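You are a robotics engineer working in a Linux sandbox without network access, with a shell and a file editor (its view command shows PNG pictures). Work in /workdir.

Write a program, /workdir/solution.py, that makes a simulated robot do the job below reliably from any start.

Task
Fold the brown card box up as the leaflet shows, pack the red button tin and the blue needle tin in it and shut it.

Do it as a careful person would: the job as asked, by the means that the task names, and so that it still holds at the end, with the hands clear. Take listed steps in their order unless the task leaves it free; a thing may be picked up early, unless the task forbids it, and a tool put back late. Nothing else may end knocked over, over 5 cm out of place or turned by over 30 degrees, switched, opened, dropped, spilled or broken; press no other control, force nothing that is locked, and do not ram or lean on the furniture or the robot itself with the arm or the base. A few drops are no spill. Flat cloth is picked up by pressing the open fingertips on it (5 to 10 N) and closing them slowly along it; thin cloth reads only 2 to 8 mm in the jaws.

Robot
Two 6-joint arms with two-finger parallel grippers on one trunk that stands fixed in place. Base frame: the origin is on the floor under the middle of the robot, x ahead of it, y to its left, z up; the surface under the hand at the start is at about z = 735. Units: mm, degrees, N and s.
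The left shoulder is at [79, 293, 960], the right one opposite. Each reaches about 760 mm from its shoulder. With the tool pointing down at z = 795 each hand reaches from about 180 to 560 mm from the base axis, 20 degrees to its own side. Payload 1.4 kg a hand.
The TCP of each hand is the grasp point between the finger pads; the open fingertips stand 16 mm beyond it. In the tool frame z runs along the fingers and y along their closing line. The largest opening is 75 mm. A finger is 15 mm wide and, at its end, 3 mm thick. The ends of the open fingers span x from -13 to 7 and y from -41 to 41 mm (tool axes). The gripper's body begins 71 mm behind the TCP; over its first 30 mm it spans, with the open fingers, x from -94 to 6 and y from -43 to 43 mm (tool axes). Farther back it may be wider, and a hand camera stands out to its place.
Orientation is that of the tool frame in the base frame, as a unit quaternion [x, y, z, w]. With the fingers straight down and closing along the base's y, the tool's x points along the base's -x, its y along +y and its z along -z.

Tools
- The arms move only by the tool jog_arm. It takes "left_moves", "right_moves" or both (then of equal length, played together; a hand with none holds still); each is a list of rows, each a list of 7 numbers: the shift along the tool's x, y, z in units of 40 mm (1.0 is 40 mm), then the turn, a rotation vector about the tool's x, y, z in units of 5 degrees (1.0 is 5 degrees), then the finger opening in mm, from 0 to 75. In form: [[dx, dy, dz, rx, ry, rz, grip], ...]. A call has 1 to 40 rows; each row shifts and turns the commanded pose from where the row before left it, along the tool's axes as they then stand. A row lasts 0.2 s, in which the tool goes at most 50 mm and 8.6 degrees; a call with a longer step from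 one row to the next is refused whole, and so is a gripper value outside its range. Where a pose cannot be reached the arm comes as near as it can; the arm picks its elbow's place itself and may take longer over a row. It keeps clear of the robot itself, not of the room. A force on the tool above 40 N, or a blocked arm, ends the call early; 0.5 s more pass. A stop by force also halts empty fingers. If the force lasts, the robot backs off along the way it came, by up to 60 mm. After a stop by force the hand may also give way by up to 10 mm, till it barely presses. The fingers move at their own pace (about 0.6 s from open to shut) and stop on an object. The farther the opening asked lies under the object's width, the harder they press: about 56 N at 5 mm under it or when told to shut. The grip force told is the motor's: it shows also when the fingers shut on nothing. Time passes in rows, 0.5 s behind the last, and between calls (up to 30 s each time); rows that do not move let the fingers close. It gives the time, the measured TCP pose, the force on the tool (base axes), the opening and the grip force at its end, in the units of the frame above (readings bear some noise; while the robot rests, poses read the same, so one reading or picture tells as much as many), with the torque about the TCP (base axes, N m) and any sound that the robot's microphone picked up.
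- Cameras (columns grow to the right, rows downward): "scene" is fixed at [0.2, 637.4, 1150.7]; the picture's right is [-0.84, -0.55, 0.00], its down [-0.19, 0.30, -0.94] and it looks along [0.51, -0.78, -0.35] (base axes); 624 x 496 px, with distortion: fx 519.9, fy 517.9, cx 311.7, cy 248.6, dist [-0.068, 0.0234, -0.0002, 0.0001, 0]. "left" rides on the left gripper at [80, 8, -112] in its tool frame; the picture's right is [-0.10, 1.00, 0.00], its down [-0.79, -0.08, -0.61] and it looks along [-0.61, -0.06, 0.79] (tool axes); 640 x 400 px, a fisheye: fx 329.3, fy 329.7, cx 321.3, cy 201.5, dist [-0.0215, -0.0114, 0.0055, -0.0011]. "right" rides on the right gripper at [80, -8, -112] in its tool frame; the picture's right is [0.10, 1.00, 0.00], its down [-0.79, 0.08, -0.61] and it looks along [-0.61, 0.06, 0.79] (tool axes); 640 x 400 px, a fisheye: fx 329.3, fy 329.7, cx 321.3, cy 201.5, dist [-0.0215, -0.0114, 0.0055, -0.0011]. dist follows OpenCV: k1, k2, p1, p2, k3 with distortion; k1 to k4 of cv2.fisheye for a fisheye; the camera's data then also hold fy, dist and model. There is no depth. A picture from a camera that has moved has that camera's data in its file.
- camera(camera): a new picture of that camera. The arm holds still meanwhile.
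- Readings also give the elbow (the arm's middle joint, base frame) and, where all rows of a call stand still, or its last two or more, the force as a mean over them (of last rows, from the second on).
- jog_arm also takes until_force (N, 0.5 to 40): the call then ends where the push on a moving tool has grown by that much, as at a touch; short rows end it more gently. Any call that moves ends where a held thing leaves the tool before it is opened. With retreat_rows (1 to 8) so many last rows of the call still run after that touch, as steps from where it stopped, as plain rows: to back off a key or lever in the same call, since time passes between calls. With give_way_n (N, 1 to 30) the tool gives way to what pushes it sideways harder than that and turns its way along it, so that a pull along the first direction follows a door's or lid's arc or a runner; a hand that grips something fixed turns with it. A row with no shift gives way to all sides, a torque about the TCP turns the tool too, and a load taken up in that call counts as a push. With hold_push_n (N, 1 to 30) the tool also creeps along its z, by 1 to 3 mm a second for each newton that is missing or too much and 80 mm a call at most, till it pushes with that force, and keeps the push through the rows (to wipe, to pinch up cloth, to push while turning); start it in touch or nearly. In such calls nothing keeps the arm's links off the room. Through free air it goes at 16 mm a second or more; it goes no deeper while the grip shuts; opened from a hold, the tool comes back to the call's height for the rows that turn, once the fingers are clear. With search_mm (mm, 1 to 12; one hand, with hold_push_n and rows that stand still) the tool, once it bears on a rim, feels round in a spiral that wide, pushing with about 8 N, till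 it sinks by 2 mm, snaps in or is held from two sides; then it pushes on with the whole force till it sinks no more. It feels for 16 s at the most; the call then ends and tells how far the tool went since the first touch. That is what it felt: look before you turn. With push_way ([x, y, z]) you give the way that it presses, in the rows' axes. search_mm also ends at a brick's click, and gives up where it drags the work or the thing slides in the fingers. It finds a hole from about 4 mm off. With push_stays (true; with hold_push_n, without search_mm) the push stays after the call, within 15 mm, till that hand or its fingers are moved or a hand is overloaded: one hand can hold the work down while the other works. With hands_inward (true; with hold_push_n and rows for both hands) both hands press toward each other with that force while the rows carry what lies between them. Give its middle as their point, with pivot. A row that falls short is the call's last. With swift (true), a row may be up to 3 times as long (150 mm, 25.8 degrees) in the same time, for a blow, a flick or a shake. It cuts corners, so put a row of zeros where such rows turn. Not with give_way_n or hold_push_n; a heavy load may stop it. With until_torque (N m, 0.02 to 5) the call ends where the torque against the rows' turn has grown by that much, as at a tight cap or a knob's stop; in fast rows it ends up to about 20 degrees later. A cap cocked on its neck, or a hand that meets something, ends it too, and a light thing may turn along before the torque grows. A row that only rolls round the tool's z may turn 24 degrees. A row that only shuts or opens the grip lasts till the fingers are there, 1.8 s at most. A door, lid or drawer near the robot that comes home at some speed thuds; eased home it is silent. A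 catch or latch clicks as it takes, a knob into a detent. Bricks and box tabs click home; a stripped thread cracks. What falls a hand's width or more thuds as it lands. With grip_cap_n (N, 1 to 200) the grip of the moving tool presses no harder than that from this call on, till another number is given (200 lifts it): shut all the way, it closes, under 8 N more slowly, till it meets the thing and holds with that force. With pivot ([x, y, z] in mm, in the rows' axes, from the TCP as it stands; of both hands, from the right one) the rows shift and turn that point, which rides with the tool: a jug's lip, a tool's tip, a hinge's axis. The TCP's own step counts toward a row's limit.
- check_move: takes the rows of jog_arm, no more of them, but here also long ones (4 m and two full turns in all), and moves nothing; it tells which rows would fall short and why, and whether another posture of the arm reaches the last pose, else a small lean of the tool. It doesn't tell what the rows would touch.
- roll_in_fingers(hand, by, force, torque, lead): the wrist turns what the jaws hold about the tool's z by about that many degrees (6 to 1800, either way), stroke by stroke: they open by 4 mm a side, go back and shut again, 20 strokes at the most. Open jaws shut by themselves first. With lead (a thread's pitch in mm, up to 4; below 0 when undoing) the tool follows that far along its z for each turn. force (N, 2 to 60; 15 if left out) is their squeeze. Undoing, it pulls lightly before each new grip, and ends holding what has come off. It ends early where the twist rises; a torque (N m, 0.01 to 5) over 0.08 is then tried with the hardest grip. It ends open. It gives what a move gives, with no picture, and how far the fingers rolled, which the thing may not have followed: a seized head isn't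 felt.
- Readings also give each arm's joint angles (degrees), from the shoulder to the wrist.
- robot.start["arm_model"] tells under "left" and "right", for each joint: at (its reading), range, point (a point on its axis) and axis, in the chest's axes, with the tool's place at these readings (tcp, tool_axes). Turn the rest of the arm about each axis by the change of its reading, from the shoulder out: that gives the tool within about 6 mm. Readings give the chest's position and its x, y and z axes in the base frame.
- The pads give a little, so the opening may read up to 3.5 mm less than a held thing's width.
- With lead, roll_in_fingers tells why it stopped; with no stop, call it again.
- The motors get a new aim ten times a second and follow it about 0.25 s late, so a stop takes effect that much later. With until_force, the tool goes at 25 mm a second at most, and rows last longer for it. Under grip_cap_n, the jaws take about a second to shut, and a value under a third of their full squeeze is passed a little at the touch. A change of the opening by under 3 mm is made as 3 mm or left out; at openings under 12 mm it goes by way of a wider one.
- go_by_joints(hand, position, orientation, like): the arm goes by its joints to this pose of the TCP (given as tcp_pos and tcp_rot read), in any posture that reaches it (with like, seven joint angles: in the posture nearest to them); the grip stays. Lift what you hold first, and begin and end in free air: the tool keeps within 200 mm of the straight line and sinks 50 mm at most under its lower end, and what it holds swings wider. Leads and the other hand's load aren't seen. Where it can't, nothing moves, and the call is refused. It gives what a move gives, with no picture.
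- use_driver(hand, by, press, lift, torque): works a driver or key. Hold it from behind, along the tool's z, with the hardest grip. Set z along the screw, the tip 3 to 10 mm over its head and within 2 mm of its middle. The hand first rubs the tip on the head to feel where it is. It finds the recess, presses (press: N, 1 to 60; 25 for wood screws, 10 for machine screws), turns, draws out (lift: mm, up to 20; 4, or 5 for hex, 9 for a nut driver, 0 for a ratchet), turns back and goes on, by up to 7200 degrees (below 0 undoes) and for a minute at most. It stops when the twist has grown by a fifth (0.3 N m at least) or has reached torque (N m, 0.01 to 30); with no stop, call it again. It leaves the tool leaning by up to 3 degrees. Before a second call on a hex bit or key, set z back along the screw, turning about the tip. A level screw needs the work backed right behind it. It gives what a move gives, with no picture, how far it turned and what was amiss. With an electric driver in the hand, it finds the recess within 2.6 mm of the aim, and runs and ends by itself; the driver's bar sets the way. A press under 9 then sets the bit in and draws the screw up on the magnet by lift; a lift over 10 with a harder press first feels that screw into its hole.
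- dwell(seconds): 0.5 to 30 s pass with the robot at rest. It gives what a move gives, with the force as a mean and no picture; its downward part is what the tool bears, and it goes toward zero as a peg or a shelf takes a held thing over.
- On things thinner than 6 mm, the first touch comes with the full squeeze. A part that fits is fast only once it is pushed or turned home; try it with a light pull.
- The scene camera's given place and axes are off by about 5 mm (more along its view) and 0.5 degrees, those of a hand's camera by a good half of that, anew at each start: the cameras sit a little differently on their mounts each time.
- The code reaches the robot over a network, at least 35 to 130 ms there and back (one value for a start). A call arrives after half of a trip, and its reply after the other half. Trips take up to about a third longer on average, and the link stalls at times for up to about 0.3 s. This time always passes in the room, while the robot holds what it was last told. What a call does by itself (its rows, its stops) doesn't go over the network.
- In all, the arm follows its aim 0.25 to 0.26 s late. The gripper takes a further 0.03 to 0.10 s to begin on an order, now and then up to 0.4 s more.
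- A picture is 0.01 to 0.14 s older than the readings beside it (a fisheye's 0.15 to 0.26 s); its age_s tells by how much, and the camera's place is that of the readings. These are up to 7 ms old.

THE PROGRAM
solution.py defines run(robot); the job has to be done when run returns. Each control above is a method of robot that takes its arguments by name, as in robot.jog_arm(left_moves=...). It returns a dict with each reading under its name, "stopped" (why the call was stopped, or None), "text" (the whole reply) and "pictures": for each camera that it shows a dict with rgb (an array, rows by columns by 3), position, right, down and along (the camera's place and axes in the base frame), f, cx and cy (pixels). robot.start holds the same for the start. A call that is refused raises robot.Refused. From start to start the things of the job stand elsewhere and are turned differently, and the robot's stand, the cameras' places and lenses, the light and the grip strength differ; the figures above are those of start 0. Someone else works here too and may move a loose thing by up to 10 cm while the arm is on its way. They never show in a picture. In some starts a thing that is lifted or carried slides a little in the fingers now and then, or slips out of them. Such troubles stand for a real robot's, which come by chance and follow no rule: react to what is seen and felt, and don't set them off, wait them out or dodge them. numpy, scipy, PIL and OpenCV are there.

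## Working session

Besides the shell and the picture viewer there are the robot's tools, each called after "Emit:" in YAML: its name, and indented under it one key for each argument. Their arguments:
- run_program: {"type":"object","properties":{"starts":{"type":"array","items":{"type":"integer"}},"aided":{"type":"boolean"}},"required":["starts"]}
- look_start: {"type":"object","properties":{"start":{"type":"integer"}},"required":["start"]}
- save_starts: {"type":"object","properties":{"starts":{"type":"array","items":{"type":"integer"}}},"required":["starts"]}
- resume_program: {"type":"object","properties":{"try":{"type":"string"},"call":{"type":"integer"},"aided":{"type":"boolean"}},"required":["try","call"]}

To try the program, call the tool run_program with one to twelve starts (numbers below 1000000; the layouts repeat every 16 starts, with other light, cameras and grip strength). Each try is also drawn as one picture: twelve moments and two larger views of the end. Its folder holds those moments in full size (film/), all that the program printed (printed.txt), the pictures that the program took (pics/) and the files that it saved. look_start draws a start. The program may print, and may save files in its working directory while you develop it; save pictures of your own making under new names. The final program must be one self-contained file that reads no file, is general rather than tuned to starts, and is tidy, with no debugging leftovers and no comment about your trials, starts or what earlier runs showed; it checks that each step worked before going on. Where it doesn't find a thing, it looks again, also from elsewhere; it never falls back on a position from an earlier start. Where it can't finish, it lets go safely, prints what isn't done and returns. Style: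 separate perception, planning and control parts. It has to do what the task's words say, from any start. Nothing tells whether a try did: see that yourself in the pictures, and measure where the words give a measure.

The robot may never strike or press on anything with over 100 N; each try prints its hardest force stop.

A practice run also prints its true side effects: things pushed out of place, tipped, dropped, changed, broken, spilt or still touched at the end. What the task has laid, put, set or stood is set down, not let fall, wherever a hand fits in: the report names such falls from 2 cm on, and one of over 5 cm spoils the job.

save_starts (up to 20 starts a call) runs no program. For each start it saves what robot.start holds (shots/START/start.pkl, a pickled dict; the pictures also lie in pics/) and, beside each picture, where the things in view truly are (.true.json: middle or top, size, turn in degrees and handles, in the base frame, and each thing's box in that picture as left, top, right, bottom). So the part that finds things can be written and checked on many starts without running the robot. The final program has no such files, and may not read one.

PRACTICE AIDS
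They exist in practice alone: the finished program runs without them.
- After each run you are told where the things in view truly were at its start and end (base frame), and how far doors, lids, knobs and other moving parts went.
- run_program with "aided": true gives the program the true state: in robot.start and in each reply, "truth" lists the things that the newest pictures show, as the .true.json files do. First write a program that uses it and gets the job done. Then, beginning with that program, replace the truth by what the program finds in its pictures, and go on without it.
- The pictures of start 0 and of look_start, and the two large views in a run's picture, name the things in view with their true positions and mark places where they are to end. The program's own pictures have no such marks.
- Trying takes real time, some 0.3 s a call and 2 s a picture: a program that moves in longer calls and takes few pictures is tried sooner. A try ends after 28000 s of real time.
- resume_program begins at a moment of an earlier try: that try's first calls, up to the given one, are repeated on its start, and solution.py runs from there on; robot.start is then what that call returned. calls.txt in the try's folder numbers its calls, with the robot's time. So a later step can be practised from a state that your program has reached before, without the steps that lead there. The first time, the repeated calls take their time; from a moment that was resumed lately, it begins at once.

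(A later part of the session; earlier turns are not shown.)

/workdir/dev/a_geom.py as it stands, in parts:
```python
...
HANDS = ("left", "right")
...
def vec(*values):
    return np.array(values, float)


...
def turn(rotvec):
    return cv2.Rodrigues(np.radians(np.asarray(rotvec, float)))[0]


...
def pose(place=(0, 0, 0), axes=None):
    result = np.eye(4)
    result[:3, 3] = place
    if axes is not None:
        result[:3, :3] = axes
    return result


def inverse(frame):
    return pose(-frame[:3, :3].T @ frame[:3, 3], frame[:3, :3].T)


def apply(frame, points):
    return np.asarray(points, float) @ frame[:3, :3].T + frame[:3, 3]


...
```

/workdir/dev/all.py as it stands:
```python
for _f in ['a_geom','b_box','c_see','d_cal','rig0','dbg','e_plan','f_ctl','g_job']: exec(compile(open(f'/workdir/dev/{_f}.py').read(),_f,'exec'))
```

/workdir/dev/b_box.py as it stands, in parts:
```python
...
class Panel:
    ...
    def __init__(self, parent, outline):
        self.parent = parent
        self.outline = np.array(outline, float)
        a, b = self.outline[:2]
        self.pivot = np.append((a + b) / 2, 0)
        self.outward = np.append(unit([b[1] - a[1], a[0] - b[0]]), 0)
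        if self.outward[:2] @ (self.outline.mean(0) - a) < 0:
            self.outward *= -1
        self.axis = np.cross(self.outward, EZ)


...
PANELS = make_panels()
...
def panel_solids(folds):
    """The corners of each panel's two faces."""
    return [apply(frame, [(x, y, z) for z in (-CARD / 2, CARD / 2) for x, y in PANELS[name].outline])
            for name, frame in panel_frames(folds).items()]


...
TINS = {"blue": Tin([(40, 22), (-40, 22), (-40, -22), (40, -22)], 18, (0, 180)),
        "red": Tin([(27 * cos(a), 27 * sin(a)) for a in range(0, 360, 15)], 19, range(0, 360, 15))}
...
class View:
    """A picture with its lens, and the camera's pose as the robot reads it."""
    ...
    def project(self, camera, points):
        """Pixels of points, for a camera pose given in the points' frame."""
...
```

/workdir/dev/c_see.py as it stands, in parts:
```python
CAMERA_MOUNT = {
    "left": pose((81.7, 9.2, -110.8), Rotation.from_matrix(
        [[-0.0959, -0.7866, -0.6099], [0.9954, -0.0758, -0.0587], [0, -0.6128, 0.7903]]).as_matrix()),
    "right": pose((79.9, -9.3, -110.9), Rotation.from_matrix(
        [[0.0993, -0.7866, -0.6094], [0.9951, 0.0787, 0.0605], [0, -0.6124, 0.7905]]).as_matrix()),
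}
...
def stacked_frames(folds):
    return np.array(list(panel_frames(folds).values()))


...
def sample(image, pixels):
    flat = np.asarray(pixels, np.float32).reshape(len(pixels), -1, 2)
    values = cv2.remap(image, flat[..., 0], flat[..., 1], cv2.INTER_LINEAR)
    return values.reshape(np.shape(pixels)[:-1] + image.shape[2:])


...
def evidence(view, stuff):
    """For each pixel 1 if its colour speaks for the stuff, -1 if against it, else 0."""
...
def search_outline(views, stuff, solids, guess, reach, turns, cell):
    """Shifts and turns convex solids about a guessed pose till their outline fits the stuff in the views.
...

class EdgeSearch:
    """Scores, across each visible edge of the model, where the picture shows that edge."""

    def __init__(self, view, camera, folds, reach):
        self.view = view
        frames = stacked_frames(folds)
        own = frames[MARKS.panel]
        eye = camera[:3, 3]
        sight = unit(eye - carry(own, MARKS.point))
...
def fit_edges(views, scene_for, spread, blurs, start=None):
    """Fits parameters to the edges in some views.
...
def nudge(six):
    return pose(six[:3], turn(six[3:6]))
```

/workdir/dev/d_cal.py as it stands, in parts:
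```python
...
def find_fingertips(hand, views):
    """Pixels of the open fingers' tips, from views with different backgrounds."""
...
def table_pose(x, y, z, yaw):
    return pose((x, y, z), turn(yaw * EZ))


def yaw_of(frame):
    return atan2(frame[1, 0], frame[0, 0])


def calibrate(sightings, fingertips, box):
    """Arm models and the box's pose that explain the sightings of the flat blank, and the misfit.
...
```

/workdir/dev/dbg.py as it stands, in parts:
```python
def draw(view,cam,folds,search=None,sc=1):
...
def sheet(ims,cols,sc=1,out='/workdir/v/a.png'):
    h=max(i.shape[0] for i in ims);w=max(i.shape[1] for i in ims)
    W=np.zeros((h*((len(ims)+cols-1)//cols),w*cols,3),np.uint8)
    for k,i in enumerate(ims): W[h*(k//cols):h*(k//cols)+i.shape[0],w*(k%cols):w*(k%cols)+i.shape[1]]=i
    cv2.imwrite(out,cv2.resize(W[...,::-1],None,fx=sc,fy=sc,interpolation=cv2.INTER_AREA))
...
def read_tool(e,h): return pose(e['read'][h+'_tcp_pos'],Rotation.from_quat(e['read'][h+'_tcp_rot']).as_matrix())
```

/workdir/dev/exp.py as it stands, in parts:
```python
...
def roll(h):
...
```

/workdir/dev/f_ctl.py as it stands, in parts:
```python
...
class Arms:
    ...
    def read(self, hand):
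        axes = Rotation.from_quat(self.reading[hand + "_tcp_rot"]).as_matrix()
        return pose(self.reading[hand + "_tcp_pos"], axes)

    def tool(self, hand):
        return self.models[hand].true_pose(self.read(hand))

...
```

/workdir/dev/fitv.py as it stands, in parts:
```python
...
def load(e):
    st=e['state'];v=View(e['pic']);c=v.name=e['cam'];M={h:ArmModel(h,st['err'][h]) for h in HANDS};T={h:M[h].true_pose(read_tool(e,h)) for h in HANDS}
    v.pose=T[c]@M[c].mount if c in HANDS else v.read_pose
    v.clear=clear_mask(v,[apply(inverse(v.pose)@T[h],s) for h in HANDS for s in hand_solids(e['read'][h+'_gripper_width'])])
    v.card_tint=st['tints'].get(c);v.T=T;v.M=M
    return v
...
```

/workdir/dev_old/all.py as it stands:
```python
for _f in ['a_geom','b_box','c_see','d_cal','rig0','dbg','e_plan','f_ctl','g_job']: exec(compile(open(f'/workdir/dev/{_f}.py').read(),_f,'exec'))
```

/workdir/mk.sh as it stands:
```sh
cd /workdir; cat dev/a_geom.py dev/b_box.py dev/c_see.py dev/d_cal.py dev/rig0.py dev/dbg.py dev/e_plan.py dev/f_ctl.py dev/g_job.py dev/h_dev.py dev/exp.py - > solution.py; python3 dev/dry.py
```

Emit:
run_program:
  starts: [2,3,9,10,12,13]
  aided: true

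```text
start 2: the program ran to its end; ended at 28 s after 24 calls; force stops 0; side effects: none; picture: runs/044_start2/film.png
truly, at the start (base frame, mm): brown card box middle [399.0, 91.0, 736.0], turned -87.0 degrees; red button tin middle [358.0, 321.0, 744.0], turned -97.0 degrees; brown card box inside top [400.0, 91.0, 738.0], turned -87.0 degrees; blue needle tin middle [367.0, -118.0, 744.0], turned -61.0 degrees; brown card box right front ear middle [301.0, -15.0, 736.0], turned to -0.0 degrees (shut 90.0, open 0.0); brown card box left front ear middle [291.0, 187.0, 736.0], turned to -0.0 degrees (shut 90.0, open 0.0); brown card box left side middle [394.0, 192.0, 736.0], turned to -0.0 degrees (shut 90.0, open 0.0); brown card box wall top middle [270.0, 85.0, 736.0], turned to -0.0 degrees (shut 90.0, open 0.0); brown card box front wall middle [297.0, 86.0, 736.0], turned to -0.0 degrees (shut 90.0, open 0.0); brown card box inner wall middle [242.0, 84.0, 736.0], turned to 0.0 degrees (shut 90.0, open 0.0); brown card box right side middle [403.0, -10.0, 736.0], turned to -0.0 degrees (shut 90.0, open 0.0); brown card box left back ear middle [494.0, 196.0, 736.0], turned to 0.0 degrees (shut 90.0, open 0.0); brown card box right back ear middle [504.0, -5.0, 736.0], turned to 0.0 degrees (shut 90.0, open 0.0); brown card box back wall middle [500.0, 96.0, 736.0], turned to -0.0 degrees (shut 90.0, open 0.0); brown card box left lid wing middle [594.0, 191.0, 736.0], turned to 0.0 degrees (shut 90.0, open 0.0); brown card box lid middle [596.0, 100.0, 736.0], turned to 0.0 degrees (shut 90.0, open 0.0)
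truly, at the end (base frame, mm): brown card box middle [399.0, 91.0, 736.0], turned -87.0 degrees; red button tin middle [358.0, 321.0, 744.0], turned -97.0 degrees; brown card box inside top [400.0, 91.0, 738.0], turned -87.0 degrees; blue needle tin middle [367.0, -118.0, 744.0], turned -61.0 degrees; brown card box right side middle [403.0, -10.0, 736.0], turned to -0.0 degrees (shut 90.0, open 0.0); brown card box right front ear middle [301.0, -15.0, 736.0], turned to -0.0 degrees (shut 90.0, open 0.0); brown card box front wall middle [297.0, 86.0, 736.0], turned to -0.0 degrees (shut 90.0, open 0.0); brown card box wall top middle [270.0, 85.0, 736.0], turned to -0.0 degrees (shut 90.0, open 0.0); brown card box right back ear middle [504.0, -5.0, 736.0], turned to 0.0 degrees (shut 90.0, open 0.0); brown card box back wall middle [500.0, 96.0, 736.0], turned to -0.0 degrees (shut 90.0, open 0.0); brown card box inner wall middle [242.0, 84.0, 736.0], turned to 0.0 degrees (shut 90.0, open 0.0); brown card box left side middle [394.0, 192.0, 736.0], turned to -0.0 degrees (shut 90.0, open 0.0); brown card box left front ear middle [291.0, 187.0, 736.0], turned to -0.0 degrees (shut 90.0, open 0.0); brown card box left back ear middle [494.0, 196.0, 736.0], turned to 0.0 degrees (shut 90.0, open 0.0); brown card box right lid wing middle [603.0, 10.0, 736.0], turned to 0.0 degrees (shut 90.0, open 0.0); brown card box lid middle [596.0, 100.0, 736.0], turned to 0.0 degrees (shut 90.0, open 0.0)
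truly, parts that move: brown card box right front ear turns from 90 (shut) to 0 (open) degrees: -0 at the start, -0 to -0 on the way, -0 at the end; brown card box left front ear turns from 90 (shut) to 0 (open) degrees: -0 at the start, -0 to -0 on the way, -0 at the end; brown card box left side turns from 90 (shut) to 0 (open) degrees: -0 at the start, -0 to -0 on the way, -0 at the end; brown card box wall top turns from 90 (shut) to 0 (open) degrees: -0 at the start, -0 to -0 on the way, -0 at the end; brown card box front wall turns from 90 (shut) to 0 (open) degrees: -0 at the start, -0 to -0 on the way, -0 at the end; brown card box inner wall turns from 90 (shut) to 0 (open) degrees: 0 at the start, 0 to 0 on the way, 0 at the end; brown card box right side turns from 90 (shut) to 0 (open) degrees: -0 at the start, -0 to -0 on the way, -0 at the end; brown card box left back ear turns from 90 (shut) to 0 (open) degrees: 0 at the start, 0 to 0 on the way, 0 at the end

start 3: the program ran to its end; ended at 28 s after 24 calls; force stops 0; side effects: none; picture: runs/044_start3/film.png
truly, at the start (base frame, mm): brown card box middle [453.0, -28.0, 736.0], turned -121.0 degrees; red button tin middle [614.0, 155.0, 744.0], turned -143.0 degrees; brown card box inside top [454.0, -29.0, 738.0], turned -121.0 degrees; blue needle tin middle [301.0, -177.0, 744.0], turned -105.0 degrees; brown card box right front ear middle [313.0, -61.0, 736.0], turned to -0.0 degrees (shut 90.0, open 0.0); brown card box right side middle [401.0, -114.0, 736.0], turned to -0.0 degrees (shut 90.0, open 0.0); brown card box front wall middle [366.0, 25.0, 736.0], turned to -0.0 degrees (shut 90.0, open 0.0); brown card box wall top middle [342.0, 39.0,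 736.0], turned to -0.0 degrees (shut 90.0, open 0.0); brown card box inner wall middle [318.0, 53.0, 736.0], turned to 0.0 degrees (shut 90.0, open 0.0); brown card box right back ear middle [487.0, -166.0, 736.0], turned to 0.0 degrees (shut 90.0, open 0.0); brown card box back wall middle [539.0, -80.0, 736.0], turned to -0.0 degrees (shut 90.0, open 0.0); brown card box left front ear middle [417.0, 112.0, 736.0], turned to -0.0 degrees (shut 90.0, open 0.0); brown card box left side middle [505.0, 59.0, 736.0], turned to -0.0 degrees (shut 90.0, open 0.0); brown card box right lid wing middle [578.0, -209.0, 736.0], turned to 0.0 degrees (shut 90.0, open 0.0); brown card box left back ear middle [591.0, 7.0, 736.0], turned to 0.0 degrees (shut 90.0, open 0.0); brown card box lid middle [622.0, -129.0, 736.0], turned to 0.0 degrees (shut 90.0, open 0.0)
truly, at the end (base frame, mm): brown card box middle [453.0, -28.0, 736.0], turned -121.0 degrees; red button tin middle [614.0, 155.0, 744.0], turned -143.0 degrees; brown card box inside top [454.0, -29.0, 738.0], turned -121.0 degrees; blue needle tin middle [301.0, -177.0, 744.0], turned -105.0 degrees; brown card box right side middle [401.0, -114.0, 736.0], turned to -0.0 degrees (shut 90.0, open 0.0); brown card box right front ear middle [313.0, -61.0, 736.0], turned to -0.0 degrees (shut 90.0, open 0.0); brown card box front wall middle [366.0, 25.0, 736.0], turned to -0.0 degrees (shut 90.0, open 0.0); brown card box right back ear middle [487.0, -166.0, 736.0], turned to 0.0 degrees (shut 90.0, open 0.0); brown card box wall top middle [342.0, 39.0, 736.0], turned to -0.0 degrees (shut 90.0, open 0.0); brown card box back wall middle [539.0, -80.0, 736.0], turned to -0.0 degrees (shut 90.0, open 0.0);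 brown card box inner wall middle [318.0, 53.0, 736.0], turned to 0.0 degrees (shut 90.0, open 0.0); brown card box left side middle [505.0, 59.0, 736.0], turned to -0.0 degrees (shut 90.0, open 0.0); brown card box left front ear middle [417.0, 112.0, 736.0], turned to -0.0 degrees (shut 90.0, open 0.0); brown card box left back ear middle [591.0, 7.0, 736.0], turned to 0.0 degrees (shut 90.0, open 0.0); brown card box right lid wing middle [578.0, -209.0, 736.0], turned to 0.0 degrees (shut 90.0, open 0.0); brown card box lid middle [622.0, -129.0, 736.0], turned to 0.0 degrees (shut 90.0, open 0.0)
truly, parts that move: brown card box right front ear turns from 90 (shut) to 0 (open) degrees: -0 at the start, -0 to -0 on the way, -0 at the end; brown card box right side turns from 90 (shut) to 0 (open) degrees: -0 at the start, -0 to -0 on the way, -0 at the end; brown card box front wall turns from 90 (shut) to 0 (open) degrees: -0 at the start, -0 to -0 on the way, -0 at the end; brown card box wall top turns from 90 (shut) to 0 (open) degrees: -0 at the start, -0 to -0 on the way, -0 at the end; brown card box inner wall turns from 90 (shut) to 0 (open) degrees: 0 at the start, 0 to 0 on the way, 0 at the end; brown card box right back ear turns from 90 (shut) to 0 (open) degrees: 0 at the start, 0 to 0 on the way, 0 at the end; brown card box back wall turns from 90 (shut) to 0 (open) degrees: -0 at the start, -0 to -0 on the way, -0 at the end; brown card box left front ear turns from 90 (shut) to 0 (open) degrees: -0 at the start, -0 to -0 on the way, -0 at the end

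start 9: the program ran to its end; ended at 26 s after 21 calls; force stops 0; side effects: none; picture: runs/044_start9/film.png
truly, at the start (base frame, mm): brown card box middle [343.0, -89.0, 736.0], turned -82.0 degrees; red button tin middle [312.0, 124.0, 744.0], turned -109.0 degrees; brown card box inside top [344.0, -89.0, 738.0], turned -82.0 degrees; blue needle tin middle [298.0, -319.0, 744.0], turned -74.0 degrees; brown card box left front ear middle [227.0, -3.0, 736.0], turned to -0.0 degrees (shut 90.0, open 0.0); brown card box left side middle [329.0, 11.0, 736.0], turned to -0.0 degrees (shut 90.0, open 0.0); brown card box front wall middle [242.0, -103.0, 736.0], turned to -0.0 degrees (shut 90.0, open 0.0); brown card box wall top middle [215.0, -107.0, 736.0], turned to -0.0 degrees (shut 90.0, open 0.0); brown card box inner wall middle [187.0, -110.0, 736.0], turned to 0.0 degrees (shut 90.0, open 0.0); brown card box left back ear middle [428.0, 25.0, 736.0], turned to 0.0 degrees (shut 90.0, open 0.0); brown card box back wall middle [443.0, -75.0, 736.0], turned to -0.0 degrees (shut 90.0, open 0.0); brown card box right side middle [356.0, -189.0, 736.0], turned to -0.0 degrees (shut 90.0, open 0.0); brown card box right front ear middle [255.0, -203.0, 736.0], turned to -0.0 degrees (shut 90.0, open 0.0); brown card box right back ear middle [456.0, -175.0, 736.0], turned to 0.0 degrees (shut 90.0, open 0.0); brown card box left lid wing middle [529.0, 28.0, 736.0], turned to 0.0 degrees (shut 90.0, open 0.0); brown card box lid middle [538.0, -62.0, 736.0], turned to 0.0 degrees (shut 90.0, open 0.0)
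truly, at the end (base frame, mm): brown card box middle [343.0, -89.0, 736.0], turned -82.0 degrees; red button tin middle [312.0, 124.0, 744.0], turned -109.0 degrees; brown card box inside top [344.0, -89.0, 738.0], turned -82.0 degrees; blue needle tin middle [298.0, -319.0, 744.0], turned -74.0 degrees; brown card box front wall middle [242.0, -103.0, 736.0], turned to -0.0 degrees (shut 90.0, open 0.0); brown card box right front ear middle [255.0, -203.0, 736.0], turned to -0.0 degrees (shut 90.0, open 0.0); brown card box wall top middle [215.0, -107.0, 736.0], turned to -0.0 degrees (shut 90.0, open 0.0); brown card box inner wall middle [187.0, -110.0, 736.0], turned to 0.0 degrees (shut 90.0, open 0.0); brown card box right side middle [356.0, -189.0, 736.0], turned to -0.0 degrees (shut 90.0, open 0.0); brown card box left front ear middle [227.0, -3.0, 736.0], turned to -0.0 degrees (shut 90.0, open 0.0); brown card box left side middle [329.0, 11.0, 736.0], turned to -0.0 degrees (shut 90.0, open 0.0); brown card box back wall middle [443.0, -75.0, 736.0], turned to -0.0 degrees (shut 90.0, open 0.0); brown card box right back ear middle [456.0, -175.0, 736.0], turned to 0.0 degrees (shut 90.0, open 0.0); brown card box left back ear middle [428.0, 25.0, 736.0], turned to 0.0 degrees (shut 90.0, open 0.0); small orange t-shirt middle [501.0, 468.0, 766.0], its own corners (two of the hem, then the upper outer ends) [[469.0, 457.0, 744.0], [495.0, 450.0, 736.0], [559.0, 382.0, 736.0], [474.0, 568.0, 737.0]], the middle of its top edge [545.0, 485.0, 737.0], 21% lying open; brown card box lid middle [538.0, -62.0, 736.0], turned to 0.0 degrees (shut 90.0, open 0.0)
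truly, parts that move: brown card box left front ear turns from 90 (shut) to 0 (open) degrees: -0 at the start, -0 to -0 on the way, -0 at the end; brown card box left side turns from 90 (shut) to 0 (open) degrees: -0 at the start, -0 to -0 on the way, -0 at the end; brown card box front wall turns from 90 (shut) to 0 (open) degrees: -0 at the start, -0 to -0 on the way, -0 at the end; brown card box wall top turns from 90 (shut) to 0 (open) degrees: -0 at the start, -0 to -0 on the way, -0 at the end; brown card box inner wall turns from 90 (shut) to 0 (open) degrees: 0 at the start, 0 to 0 on the way, 0 at the end; brown card box left back ear turns from 90 (shut) to 0 (open) degrees: 0 at the start, 0 to 0 on the way, 0 at the end; brown card box back wall turns from 90 (shut) to 0 (open) degrees: -0 at the start, -0 to -0 on the way, -0 at the end; brown card box right side turns from 90 (shut) to 0 (open) degrees: -0 at the start, -0 to -0 on the way, -0 at the end

start 10: the program ran to its end; ended at 28 s after 24 calls; force stops 0; side effects: none; picture: runs/044_start10/film.png
truly, at the start (base frame, mm): brown card box middle [426.0, 3.0, 736.0], turned -116.0 degrees; red button tin middle [418.0, 220.0, 744.0], turned -57.0 degrees; brown card box inside top [428.0, 2.0, 738.0], turned -116.0 degrees; blue needle tin middle [421.0, -219.0, 744.0], turned -66.0 degrees; brown card box right side middle [382.0, -88.0, 736.0], turned to -0.0 degrees (shut 90.0, open 0.0); brown card box right front ear middle [290.0, -44.0, 736.0], turned to -0.0 degrees (shut 90.0, open 0.0); brown card box right back ear middle [473.0, -132.0, 736.0], turned to 0.0 degrees (shut 90.0, open 0.0); brown card box front wall middle [335.0, 47.0, 736.0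], turned to -0.0 degrees (shut 90.0, open 0.0); small orange t-shirt middle [601.0, 568.0, 766.0], its own corners (two of the hem, then the upper outer ends) [[569.0, 557.0, 744.0], [595.0, 550.0, 736.0], [659.0, 482.0, 736.0], [574.0, 668.0, 737.0]], the middle of its top edge [645.0, 585.0, 737.0], 21% lying open; brown card box wall top middle [310.0, 59.0, 736.0], turned to -0.0 degrees (shut 90.0, open 0.0); brown card box inner wall middle [285.0, 71.0, 736.0], turned to 0.0 degrees (shut 90.0, open 0.0); brown card box back wall middle [517.0, -41.0, 736.0], turned to -0.0 degrees (shut 90.0, open 0.0); small folded t-shirt middle [408.0, 827.0, 766.0], turned -89.0 degrees; brown card box right lid wing middle [567.0, -166.0, 736.0], turned to 0.0 degrees (shut 90.0, open 0.0); small folded t-shirt middle [407.0, 830.0, 745.0], turned -91.0 degrees; brown card box left side middle [470.0, 94.0, 736.0], turned to -0.0 degrees (shut 90.0, open 0.0)
truly, at the end (base frame, mm): brown card box middle [426.0, 3.0, 736.0], turned -116.0 degrees; red button tin middle [418.0, 220.0, 744.0], turned -57.0 degrees; brown card box inside top [428.0, 2.0, 738.0], turned -116.0 degrees; blue needle tin middle [421.0, -219.0, 744.0], turned -66.0 degrees; brown card box right side middle [382.0, -88.0, 736.0], turned to -0.0 degrees (shut 90.0, open 0.0); brown card box right front ear middle [290.0, -44.0, 736.0], turned to -0.0 degrees (shut 90.0, open 0.0); brown card box front wall middle [335.0, 47.0, 736.0], turned to -0.0 degrees (shut 90.0, open 0.0); brown card box right back ear middle [473.0, -132.0, 736.0], turned to 0.0 degrees (shut 90.0, open 0.0); brown card box back wall middle [517.0, -41.0, 736.0], turned to -0.0 degrees (shut 90.0, open 0.0); brown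 card box wall top middle [310.0, 59.0, 736.0], turned to -0.0 degrees (shut 90.0, open 0.0); brown card box inner wall middle [285.0, 71.0, 736.0], turned to 0.0 degrees (shut 90.0, open 0.0); brown card box left side middle [470.0, 94.0, 736.0], turned to -0.0 degrees (shut 90.0, open 0.0); brown card box left front ear middle [377.0, 138.0, 736.0], turned to -0.0 degrees (shut 90.0, open 0.0); brown card box left back ear middle [561.0, 50.0, 736.0], turned to 0.0 degrees (shut 90.0, open 0.0); brown card box right lid wing middle [567.0, -166.0, 736.0], turned to 0.0 degrees (shut 90.0, open 0.0); brown card box lid middle [604.0, -82.0, 736.0], turned to 0.0 degrees (shut 90.0, open 0.0)
truly, parts that move: brown card box right side turns from 90 (shut) to 0 (open) degrees: -0 at the start, -0 to -0 on the way, -0 at the end; brown card box right front ear turns from 90 (shut) to 0 (open) degrees: -0 at the start, -0 to -0 on the way, -0 at the end; brown card box right back ear turns from 90 (shut) to 0 (open) degrees: 0 at the start, 0 to 0 on the way, 0 at the end; brown card box front wall turns from 90 (shut) to 0 (open) degrees: -0 at the start, -0 to -0 on the way, -0 at the end; brown card box wall top turns from 90 (shut) to 0 (open) degrees: -0 at the start, -0 to -0 on the way, -0 at the end; brown card box inner wall turns from 90 (shut) to 0 (open) degrees: 0 at the start, 0 to 0 on the way, 0 at the end; brown card box back wall turns from 90 (shut) to 0 (open) degrees: -0 at the start, -0 to -0 on the way, -0 at the end; brown card box right lid wing turns from 90 (shut) to 0 (open) degrees: 0 at the start, 0 to 0 on the way, 0 at the end

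start 12: the program ran to its end; ended at 28 s after 24 calls; force stops 0; side effects: none; picture: runs/044_start12/film.png
truly, at the start (base frame, mm): brown card box middle [427.0, 3.0, 736.0], turned -53.0 degrees; red button tin middle [410.0, 262.0, 744.0], turned -70.0 degrees; brown card box inside top [429.0, 4.0, 738.0], turned -53.0 degrees; blue needle tin middle [398.0, -246.0, 744.0], turned -104.0 degrees; brown card box left side middle [366.0, 84.0, 736.0], turned to -0.0 degrees (shut 90.0, open 0.0); brown card box left back ear middle [446.0, 145.0, 736.0], turned to 0.0 degrees (shut 90.0, open 0.0); brown card box left front ear middle [285.0, 22.0, 736.0], turned to -0.0 degrees (shut 90.0, open 0.0); brown card box left lid wing middle [532.0, 197.0, 736.0], turned to 0.0 degrees (shut 90.0, open 0.0); brown card box back wall middle [508.0, 65.0, 736.0], turned to -0.0 degrees (shut 90.0, open 0.0); brown card box front wall middle [347.0, -58.0, 736.0], turned to -0.0 degrees (shut 90.0, open 0.0); brown card box lid middle [584.0, 123.0, 736.0], turned to 0.0 degrees (shut 90.0, open 0.0); brown card box wall top middle [324.0, -75.0, 736.0], turned to -0.0 degrees (shut 90.0, open 0.0); brown card box inner wall middle [302.0, -91.0, 736.0], turned to 0.0 degrees (shut 90.0, open 0.0); brown card box right side middle [488.0, -77.0, 736.0], turned to -0.0 degrees (shut 90.0, open 0.0); brown card box right back ear middle [568.0, -16.0, 736.0], turned to 0.0 degrees (shut 90.0, open 0.0); brown card box lid flap middle [657.0, 178.0, 736.0], turned to 0.0 degrees (shut 90.0, open 0.0)
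truly, at the end (base frame, mm): brown card box middle [427.0, 3.0, 736.0], turned -53.0 degrees; red button tin middle [410.0, 262.0, 744.0], turned -70.0 degrees; brown card box inside top [429.0, 4.0, 738.0], turned -53.0 degrees; blue needle tin middle [398.0, -246.0, 744.0], turned -104.0 degrees; brown card box front wall middle [347.0, -58.0, 736.0], turned to -0.0 degrees (shut 90.0, open 0.0); brown card box wall top middle [324.0, -75.0, 736.0], turned to -0.0 degrees (shut 90.0, open 0.0); brown card box inner wall middle [302.0, -91.0, 736.0], turned to 0.0 degrees (shut 90.0, open 0.0); brown card box right front ear middle [407.0, -139.0, 736.0], turned to -0.0 degrees (shut 90.0, open 0.0); brown card box right side middle [488.0, -77.0, 736.0], turned to -0.0 degrees (shut 90.0, open 0.0); brown card box left front ear middle [285.0, 22.0, 736.0], turned to -0.0 degrees (shut 90.0, open 0.0); brown card box left side middle [366.0, 84.0, 736.0], turned to -0.0 degrees (shut 90.0, open 0.0); brown card box back wall middle [508.0, 65.0, 736.0], turned to -0.0 degrees (shut 90.0, open 0.0); brown card box right back ear middle [568.0, -16.0, 736.0], turned to 0.0 degrees (shut 90.0, open 0.0); brown card box left back ear middle [446.0, 145.0, 736.0], turned to 0.0 degrees (shut 90.0, open 0.0); brown card box lid middle [584.0, 123.0, 736.0], turned to 0.0 degrees (shut 90.0, open 0.0); brown card box right lid wing middle [642.0, 52.0, 736.0], turned to 0.0 degrees (shut 90.0, open 0.0)
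truly, parts that move: brown card box left side turns from 90 (shut) to 0 (open) degrees: -0 at the start, -0 to -0 on the way, -0 at the end; brown card box left back ear turns from 90 (shut) to 0 (open) degrees: 0 at the start, 0 to 0 on the way, 0 at the end; brown card box left front ear turns from 90 (shut) to 0 (open) degrees: -0 at the start, -0 to -0 on the way, -0 at the end; brown card box left lid wing turns from 90 (shut) to 0 (open) degrees: 0 at the start, 0 to 0 on the way, 0 at the end; brown card box back wall turns from 90 (shut) to 0 (open) degrees: -0 at the start, -0 to -0 on the way, -0 at the end; brown card box front wall turns from 90 (shut) to 0 (open) degrees: -0 at the start, -0 to -0 on the way, -0 at the end; brown card box lid turns from 90 (shut) to 0 (open) degrees: 0 at the start, 0 to 0 on the way, 0 at the end; brown card box wall top turns from 90 (shut) to 0 (open) degrees: -0 at the start, -0 to -0 on the way, -0 at the end

start 13: the program ran to its end; ended at 28 s after 24 calls; force stops 0; side effects: none; picture: runs/044_start13/film.png
truly, at the start (base frame, mm): brown card box middle [445.0, 45.0, 736.0], turned -96.0 degrees; red button tin middle [393.0, 287.0, 744.0], turned -103.0 degrees; brown card box inside top [447.0, 45.0, 738.0], turned -96.0 degrees; blue needle tin middle [432.0, -208.0, 744.0], turned -80.0 degrees; brown card box left front ear middle [354.0, 157.0, 736.0], turned to -0.0 degrees (shut 90.0, open 0.0)
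truly, at the end (base frame, mm): brown card box middle [445.0, 45.0, 736.0], turned -96.0 degrees; red button tin middle [393.0, 287.0, 744.0], turned -103.0 degrees; brown card box inside top [447.0, 45.0, 738.0], turned -96.0 degrees; blue needle tin middle [432.0, -208.0, 744.0], turned -80.0 degrees; brown card box right side middle [434.0, -55.0, 736.0], turned to -0.0 degrees (shut 90.0, open 0.0); brown card box right front ear middle [332.0, -44.0, 736.0], turned to -0.0 degrees (shut 90.0, open 0.0); brown card box front wall middle [344.0, 57.0, 736.0], turned to -0.0 degrees (shut 90.0, open 0.0); brown card box wall top middle [317.0, 60.0, 736.0], turned to -0.0 degrees (shut 90.0, open 0.0); brown card box inner wall middle [289.0, 63.0, 736.0], turned to 0.0 degrees (shut 90.0, open 0.0); brown card box right back ear middle [534.0, -66.0, 736.0], turned to 0.0 degrees (shut 90.0, open 0.0); brown card box back wall middle [546.0, 34.0, 736.0], turned to -0.0 degrees (shut 90.0, open 0.0); brown card box left side middle [456.0, 146.0, 736.0], turned to -0.0 degrees (shut 90.0, open 0.0); brown card box left front ear middle [354.0, 157.0, 736.0], turned to -0.0 degrees (shut 90.0, open 0.0); brown card box left back ear middle [556.0, 135.0, 736.0], turned to 0.0 degrees (shut 90.0, open 0.0); brown card box right lid wing middle [634.0, -67.0, 736.0], turned to 0.0 degrees (shut 90.0, open 0.0); brown card box lid middle [641.0, 24.0, 736.0], turned to 0.0 degrees (shut 90.0, open 0.0)
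truly, parts that move: brown card box left front ear turns from 90 (shut) to 0 (open) degrees: -0 at the start, -0 to -0 on the way, -0 at the end; brown card box left side turns from 90 (shut) to 0 (open) degrees: -0 at the start, -0 to -0 on the way, -0 at the end; brown card box inner wall turns from 90 (shut) to 0 (open) degrees: 0 at the start, 0 to 0 on the way, 0 at the end; brown card box wall top turns from 90 (shut) to 0 (open) degrees: -0 at the start, -0 to -0 on the way, -0 at the end; brown card box front wall turns from 90 (shut) to 0 (open) degrees: -0 at the start, -0 to -0 on the way, -0 at the end; brown card box right front ear turns from 90 (shut) to 0 (open) degrees: -0 at the start, -0 to -0 on the way, -0 at the end; brown card box right side turns from 90 (shut) to 0 (open) degrees: -0 at the start, -0 to -0 on the way, -0 at the end; brown card box left back ear turns from 90 (shut) to 0 (open) degrees: 0 at the start, 0 to 0 on the way, 0 at the end
```

```bash
cd /workdir; for s in 2 3 9 10 12 13; do echo "== $s"; awk '/^   /{printf "%s/%s ",$2,$3;next}{print}' runs/044_start$s/out.txt | tr -s ' ' | cut -c1-260; done
```

```text
== 2
[402. 114. 736.5] 5.0 1.5896632671356201
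0.64/0.97 0.61/0.97 0.54/0.97 0.51/0.96 0.62/0.98 0.55/0.97 0.56/0.5 0.44/0.21 0.44/0.98 0.51/0.36 7 misfit 0.6812852216721169
[392.6 76.4 733.9] 0.5833535057235597 [array([ 1.1, -0. , 0.7, -1.5, -2.7, 0.9, -2.8, -3.4, 3.5, 0. , -0.1, 0.2]), array([-2.5, 0. , 1.5, 3.1, -0.4, -1.4, 3.4, 1.2, -2.3, -0.2, -0. , -0. ])]
real 1798974193.4592288 35.42368769645691 cpu 2.623909056 sim 28.1
== 3
[450. -30. 736.5] -30.00000000000003 1.996976613998413
0.63/0.95 0.65/0.95 0.58/0.94 0.63/0.94 0.63/0.98 0.63/0.98 0.62/0.95 0.46/0.95 0.54/0.93 0.5/0.91 10 misfit 0.8628289189923903
[457.4 -26.4 733. ] -30.88855394470072 [array([-0.3, 1. , -0.4, -0.7, 0.4, 0.1, -1.7, -2.4, 2.2, 0.1, -0.3, -0. ]), array([ 0.2, -0.3, 1.1, -2.9, 0.1, 0.4, 1.9, 1.4, 4.5, -0.1, -0.1, -0.1])]
real 1798974193.4828851 34.172539710998535 cpu 2.88186973 sim 28.3
== 9
[336. -96. 736.5] 10.0 1.5637729167938232
0.55/0.41 0.16/0.43 0.38/0.65 0.49/0.95 0.43/0.97 0.58/0.92 0.37/0.6 0.47/0.53 Traceback (most recent call last):
 File "solution.py", line 1102, in run
/ File "solution.py", line 1068, in survey
[Step(tool,/75)] / File "solution.py", line 1009, in follow
orders[hand][first:first/+ / File "solution.py", line 1023, in send
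Trouble(f"a/move <run_path>.Trouble: a move fell short (out of reach)

real 1798974190.5187395 31.699572563171387 cpu 1.832092589 sim 25.5
== 10
[432. 12. 736.5] -24.999999999999986 1.8679503202438354
0.68/0.96 0.61/0.94 0.64/0.95 0.61/0.95 0.65/0.98 0.71/0.97 0.57/0.96 0.48/0.95 0.58/0.93 0.49/0.96 10 misfit 0.8410578149353741
[422.7 2.3 734. ] -25.75907036443714 [array([ 0.3, 0.4, 0.3, 0.1, 1.2, 1.5, -3.7, -0.6, 1.1, 0.2, -0.4, -0.4]), array([ 0.8, 0.1, 0.7, -0.5, 1.9, -3. , 1. , 0.5, 1.8, 0. , -0.3, 0.2])]
real 1798974209.1957347 32.60538625717163 cpu 2.860721558 sim 27.9
== 12
[426. 12. 736.5] 40.0 1.9002737998962402
0.64/0.98 0.59/0.96 0.45/0.96 0.48/0.94 0.42/0.96 0.59/0.98 0.65/0.98 0.49/0.49 0.47/0.96 0.56/0.98 9 misfit 0.7845173783020049
[435. 1.7 734.9] 36.91724956283958 [array([ 0.2, -0.3, 0.7, -3.2, 0.2, -0. , -0.6, 1.6, 0.7, -0.3, -0.3, -0. ]), array([-0.2, 0.6, -0.7, -1.3, -0.5, -4. , -2.2, 3.1, 0.5, -0. , -0.2, 0.2])]
real 1798974210.795788 32.281763792037964 cpu 2.74111374 sim 27.6
== 13
[444. 48. 736.5] -5.000000000000009 1.7205616235733032
0.67/0.96 0.62/0.95 0.6/0.97 0.58/0.94 0.61/0.98 0.69/0.97 0.57/0.69 0.52/0.96 0.57/0.99 0.58/0.97 10 misfit 1.621005351646233
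[443.3 47.5 734.1] -6.321009897686748 [array([-0.7, 0.2, 0.5, 0. , 0. , 3.8, -2.9, -1.2, 2.8, 0.3, 0.2, -0.1]), array([-0.4, 0.1, 1. , -0.7, -1.6, -1.9, 3.8, 3.7, -1.3, -0.3, -0. , -0.2])]
real 1798974193.3600676 33.798269510269165 cpu 2.856087548 sim 28.0
```

```bash
cd /workdir && cat > dev/t15.py <<'E'
exec(open('/workdir/dev/all.py').read())
def views(s):
    B,L=pickle.load(open(f'/workdir/runs/044_start{s}/views.pkl','rb'));V=[]
    for d in L: v=View.__new__(View);vars(v).update(d);v.smooth=cv2.blur(v.rgb,(3,3));V.append(v)
    return B,V
if __name__=='__main__':
  ims=[]
  for s,box,ks in ((2,(402,114,736.5,5),(9,10)),(9,(336,-96,736.5,10),(3,4))):
    B,V=views(s);box=table_pose(*box)
    for k in ks:
        v=V[k];v.pose=v.read_tool@CAMERA_MOUNT[v.name]
        r,f=search_outline([v],'card',panel_solids({}),box,120,range(-15,16,3),4);print(r[:3,3],yaw_of(r),f)
        ims+=[draw(v,inverse(r)@v.pose,{}),np.dstack([np.uint8(127+127*evidence(v,'card'))]*3)]
  sheet(ims,4,.5)
E
python3 dev/t15.py
```

```text
[486.  130.  736.5] 5.0 0.5618171691894531
[522.  158.  736.5] -6.999999999999999 0.4371616244316101Traceback (most recent call last):
  File "/workdir/dev/t15.py", line 9, in <module>
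    B,V=views(s);box=table_pose(*box)
        ~~~~~^^^
  File "/workdir/dev/t15.py", line 3, in views
    B,L=pickle.load(open(f'/workdir/runs/044_start{s}/views.pkl','rb'));V=[]
                    ~~~~^^^^^^^^^^^^^^^^^^^^^^^^^^^^^^^^^^^^^^^^^^^^^^
FileNotFoundError: [Errno 2] No such file or directory: '/workdir/runs/044_start9/views.pkl'
```

View /workdir/v/a.png

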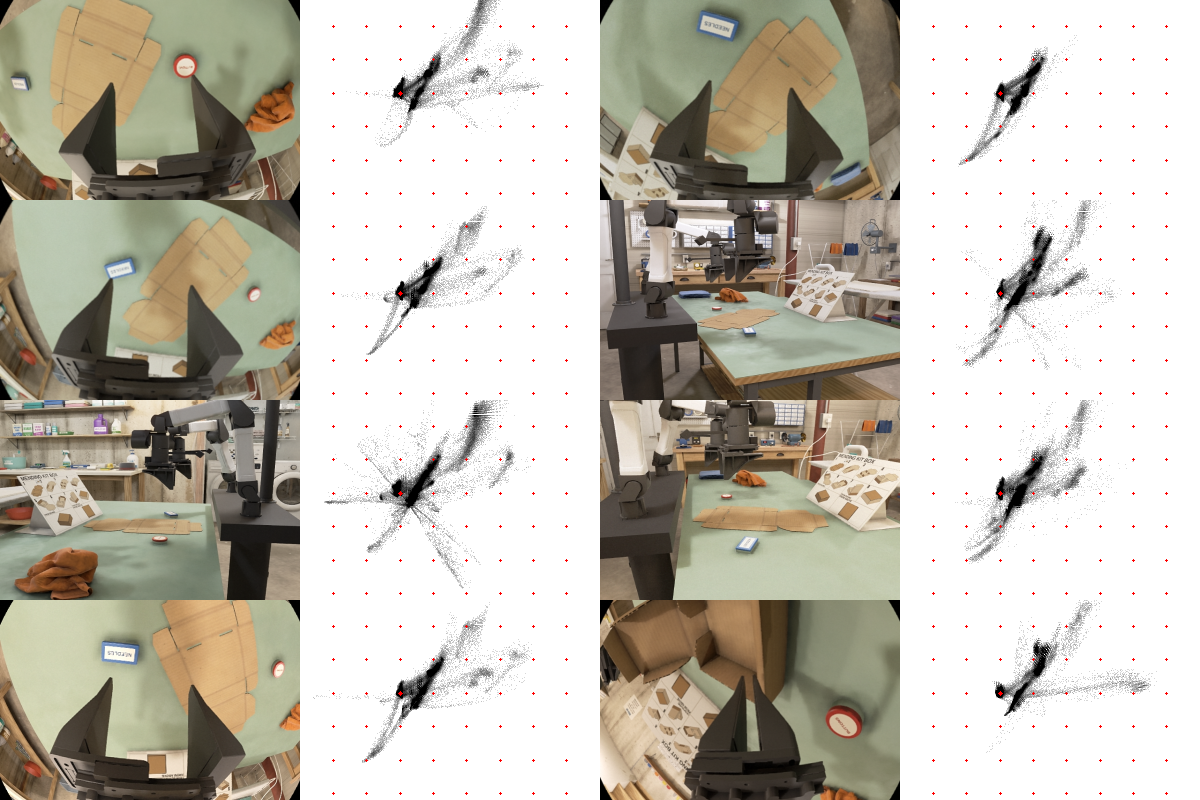

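```bash
cd /workdir && python3 - <<'E'
p='dev/c_see.py';s=open(p).read()
s=s.replace('''class EdgeSearch:''','''def silhouette(view, camera, folds):
    """Ones where the picture should show card, for a camera pose in the box's frame."""
    mask = np.zeros(view.clear.shape, np.float32)
    for frame, panel in zip(stacked_frames(folds), PANELS.values()):
        cv2.fillPoly(mask, [np.int32(16 * view.project(camera, apply(frame, panel.rim)))], 1, shift=4)
    return mask


def aim_by_silhouette(view, camera, reach=50):
    """Turns the camera till the flat blank's silhouette lies on the card in the picture."""
    seen = np.pad(evidence(view, "card"), reach)
    shift = vec(*cv2.minMaxLoc(cv2.matchTemplate(seen, silhouette(view, camera, {}), cv2.TM_CCORR))[3]) - reach
    return camera @ pose(axes=turn(np.degrees(vec(shift[1], -shift[0], 0) / view.focal[0])))


class EdgeSearch:''')
open(p,'w').write(s)
p='dev/b_box.py';s=open(p).read()
s=s.replace('''        a, b = self.outline[:2]
''','''        corners = np.pad(self.outline, ((0, 0), (0, 1)))
        self.rim = np.linspace(corners, np.roll(corners, -1, 0), 5, axis=1).reshape(-1, 3)
        a, b = self.outline[:2]
''')
open(p,'w').write(s)
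E
cat > dev/t16.py <<'E'
__name__='x';exec(open('/workdir/dev/t15.py').read())
for s in (2,3,10,12,13):
    B,V=views(s)
    for v in V[1:]: v.pose=v.read_tool@CAMERA_MOUNT[v.name]
    box,_=search_outline(V[:3],"card",panel_solids({}),table_pose(420,0,736.5,0),300,range(0,360,5),6);S=[]
    for view in V[3:]:
        hand=view.name;tool=aim_by_silhouette(view,inverse(box)@view.pose)@inverse(CAMERA_MOUNT[hand])
        x,I,(se,)=fit_edges([view],lambda p:([tool@nudge(p)@CAMERA_MOUNT[hand]],{}),[15,15,15,4,4,4],[14,8,4,2,1]);print(round((se.sure>.4).mean(),2),end=' ')
        S.append((hand,view.read_tool,tool@nudge(x),I))
    own={h:[v for v in V if v.name==h] for h in HANDS}
    M,B,m=calibrate(S,{h:(own[h][0],find_fingertips(h,own[h])) for h in HANDS},box);print(B[:3,3],round(yaw_of(B),1),round(m,2))
E
python3 dev/t16.py
```

```text
0.97 0.97 0.97 0.96 0.98 0.97 0.97 0.96 0.98 0.97 [392.8  76.8 734.9] 0.6 0.8
0.95 0.95 0.94 0.94 0.98 0.98 0.95 0.95 0.93 0.91 [457.3 -26.5 732.9] -30.9 0.86
0.96 0.94 0.95 0.95 0.98 0.97 0.96 0.95 0.93 0.96 [422.7   2.3 733.9] -25.7 0.86
0.98 0.96 0.97 0.94 0.96 0.98 0.98 0.97 0.96 0.98 [435.8   2.2 733.9] 37.1 0.83
0.96 0.95 0.97 0.94 0.98 0.97 0.98 0.96 0.99 0.97 [442.6  45.8 733.9] -6.3 0.72
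```

```bash
cd /workdir && cat >> dev/d_cal.py <<'E'

def find_tin(views, name, near, reach):
    """A tin's pose near a place, and how well the views bear it out."""
    tin = TINS[name]
    turns = 360 / len(tin.turns)
    rough, _ = search_outline(views, name, [tin.solid], pose(near), reach, np.arange(0, turns, 15), 3)
    return search_outline(views, name, [tin.solid], rough, 12, range(-14, 15, 2), 1)


class TableMap:
    """How far each place lies inside the bare table (negative outside of it)."""

    CELL = 5
    PLACES = np.moveaxis(np.mgrid[0:1000:CELL, -700:700:CELL], 0, -1).astype(float)

    def __init__(self, views, height, loose):
        ground = np.pad(self.PLACES, ((0, 0), (0, 0), (0, 1)), constant_values=height)
        votes = sum(sample(evidence(view, "table"), view.project(view.pose, ground)) for view in views)
        bare = (votes > 0) | (self.distance_to(loose) < 15)
        bare = cv2.morphologyEx(bare.astype(np.uint8), cv2.MORPH_CLOSE, np.ones((5, 5), np.uint8))
        self.depth = self.distances(bare) - self.distances(1 - bare)

    def distances(self, mask):
        return self.CELL * cv2.distanceTransform(mask, cv2.DIST_L2, 5)

    def cells(self, points):
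        return ((np.asarray(points)[..., :2] - self.PLACES[0, 0]) / self.CELL)[..., ::-1]

    def distance_to(self, solids):
        free = np.ones(self.PLACES.shape[:2], np.uint8)
        for solid in solids:
            cv2.fillConvexPoly(free, cv2.convexHull(np.int32(16 * self.cells(solid))), 0, shift=4)
        return self.distances(free)

    def room(self, points):
        return sample(self.depth, self.cells(points))


E
cat > dev/t16.py <<'E'
__name__='x';exec(open('/workdir/dev/t15.py').read())
ims=[]
for s in (2,3,10,12,13):
    B,V=views(s);z=B[2,3]-1.5;t=time.time()
    T={n:find_tin(V[1:],n,(420,0,z),480) for n in TINS}
    print(s,[(n,p[:2,3],round(yaw_of(p)),round(f,1),[round(find_tin([v],n,p[:3,3],40)[1],1) for v in V[:6]]) for n,(p,f) in T.items()],round(time.time()-t,1))
    M=TableMap(V,z,[apply(B,q) for q in panel_solids({})]+[apply(T[n][0],1.3*TINS[n].solid) for n in T])
    d=M.depth[::-1,::-1];ims.append(np.dstack([np.uint8(np.where(d>0,255-np.minimum(d,100),40))]*3))
sheet(ims,5,.9)
E
python3 dev/t16.py
```

```text
2 [('blue', array([ 354., -127.]), 114, 4.6, [0.4, 0.7, 0.8, 0.7, 0.2, 0.2]), ('red', array([367., 327.]), 14, 2.5, [0.4, 0.9, 0.1, 0.3, 0.6, 0.2])] 1.6
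3 [('blue', array([ 308., -180.]), 79, 3.1, [0.7, 0.2, 0.6, 0.5, 0.2, 0.0]), ('red', array([621., 159.]), -10, 4.2, [0.7, 0.2, 0.5, 0.6, 0.4, 0.1])] 1.5
10 [('blue', array([ 423., -225.]), 114, 3.6, [0.5, 0.4, 0.8, 0.5, 0.5, 0.2]), ('red', array([419., 228.]), 8, 3.6, [0.2, 0.8, 0.2, 0.3, 0.6, 0.2])] 1.4
12 [('blue', array([ 407., -255.]), 79, 3.2, [0.5, 0.2, 0.8, 0.5, 0.3, 0.2]), ('red', array([424., 273.]), 12, 3.4, [0.6, 0.8, 0.2, 0.1, 0.6, 0.2])] 1.5
13 [('blue', array([ 434., -213.]), 103, 3.8, [0.2, 0.4, 0.7, 0.7, 0.3, 0.2]), ('red', array([398., 303.]), -8, 3.0, [0.5, 0.8, 0.2, 0.1, 0.5, 0.2])] 1.5
```

View /workdir/v/a.png

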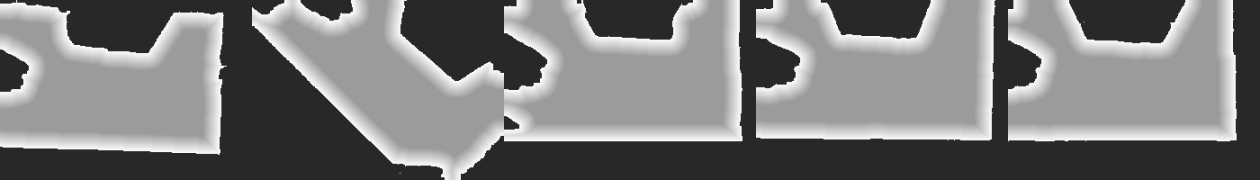

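```bash
cd /workdir && grep -h '!!' runs/0*/out.txt | sed 's/[0-9.]\+/N/g' | cut -c1-330 | sort | uniq -c | sort -rn | head -12; grep -B2 -A4 'left the tool' runs/027_start1/out.txt | cut -c1-200 | head -12; python3 -c "
import pickle;L=pickle.load(open('runs/029_start1/log.pkl','rb'));print(list(L[-1]['read']))"
```

```text
     24    !! N ['stops so far: N, the hardest at N N']
     10    !! N ['stops so far: N, the hardest at N N', 'stopped in row N (right hand): the force on the tool passed its limit at N N (the readings are from after the stop); the commanded pose is now the measured one']
     10    !! N ["stopped in row N (right hand): the force on the tool changed by as much as was asked; the commanded pose now lies on the row's line, as far along as the tool got"]
      6    !! N ['stopped in row N (right hand): the force on the tool passed its limit at N N (the readings are from after the stop); the commanded pose is now the measured one']
      5    !! N ['stopped in row N (left hand): the force on the tool passed its limit at N N (the readings are from after the stop); the commanded pose is now the measured one']
      2    !! N ['left hand out of reach, approached as far as the arm can: row N (row N: the arm would meet the other arm; short by N mm and N degrees)']
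      1    !! N ['stopped in row N (left hand): the held thing left the tool; the commanded pose is now the measured one']
      1    !! N ['heard: click, click']
162 l [-41.4 39.7 42.3] e[-5.4 -0.3 -2.6] F[-4 -3 -1] w56.2 front=68 inner=4 lfe=91 ls=81 rfe=93 rs=80 top=86
163 l [-50.8 38.7 31.4] e[-10.9 -1.3 -0.8] F[-5 -3 2] w55.8 front=65 ls=88 rs=88 top=99
   !! 164 ['stopped in row 2 (left hand): the held thing left the tool; the commanded pose is now the measured one']
Traceback (most recent call last):
  File "solution.py", line 920, in follow
    self.send({hand: orders[hand][first:first + 40] for hand in paths}, options)
    ~~~~~~~~~^^^^^^^^^^^^^^^^^^^^^^^^^^^^^^^^^^^^^^^^^^^^^^^^^^^^^^^^^^^^^^^^^^^
  File "solution.py", line 934, in send
    raise Trouble(f"a move fell short ({self.reading['stopped'] or 'out of reach'})")
<run_path>.Trouble: a move fell short (stopped in row 2 (left hand): the held thing left the tool; the commanded pose is now the measured one)

164 l [-90.7 41.4 25.1] e[0. 0. 0.] F[-5 -2 0] w41.0 r [51.7 4.6 4.7] e[0. 0. 0.] F[ 0 -2 3] <451 0 737 y-64 t0> front=37 inner=1 lfe=80 ls=82 rfe=81 rs=82 top=89
['stopped', 'clock', 'left_tcp_pos', 'left_tcp_rot', 'left_force', 'left_torque', 'left_gripper_width', 'left_finger_force', 'left_joint angles', 'left_elbow', 'right_tcp_pos', 'right_tcp_rot', 'right_force', 'right_torque', 'right_gripper_width', 'right_finger_force', 'right_joint angles', 'right_elbow', "left joints allow a turn about the tool's z of", "right joints allow a turn about the tool's z of", 'chest position', 'chest axes']
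```

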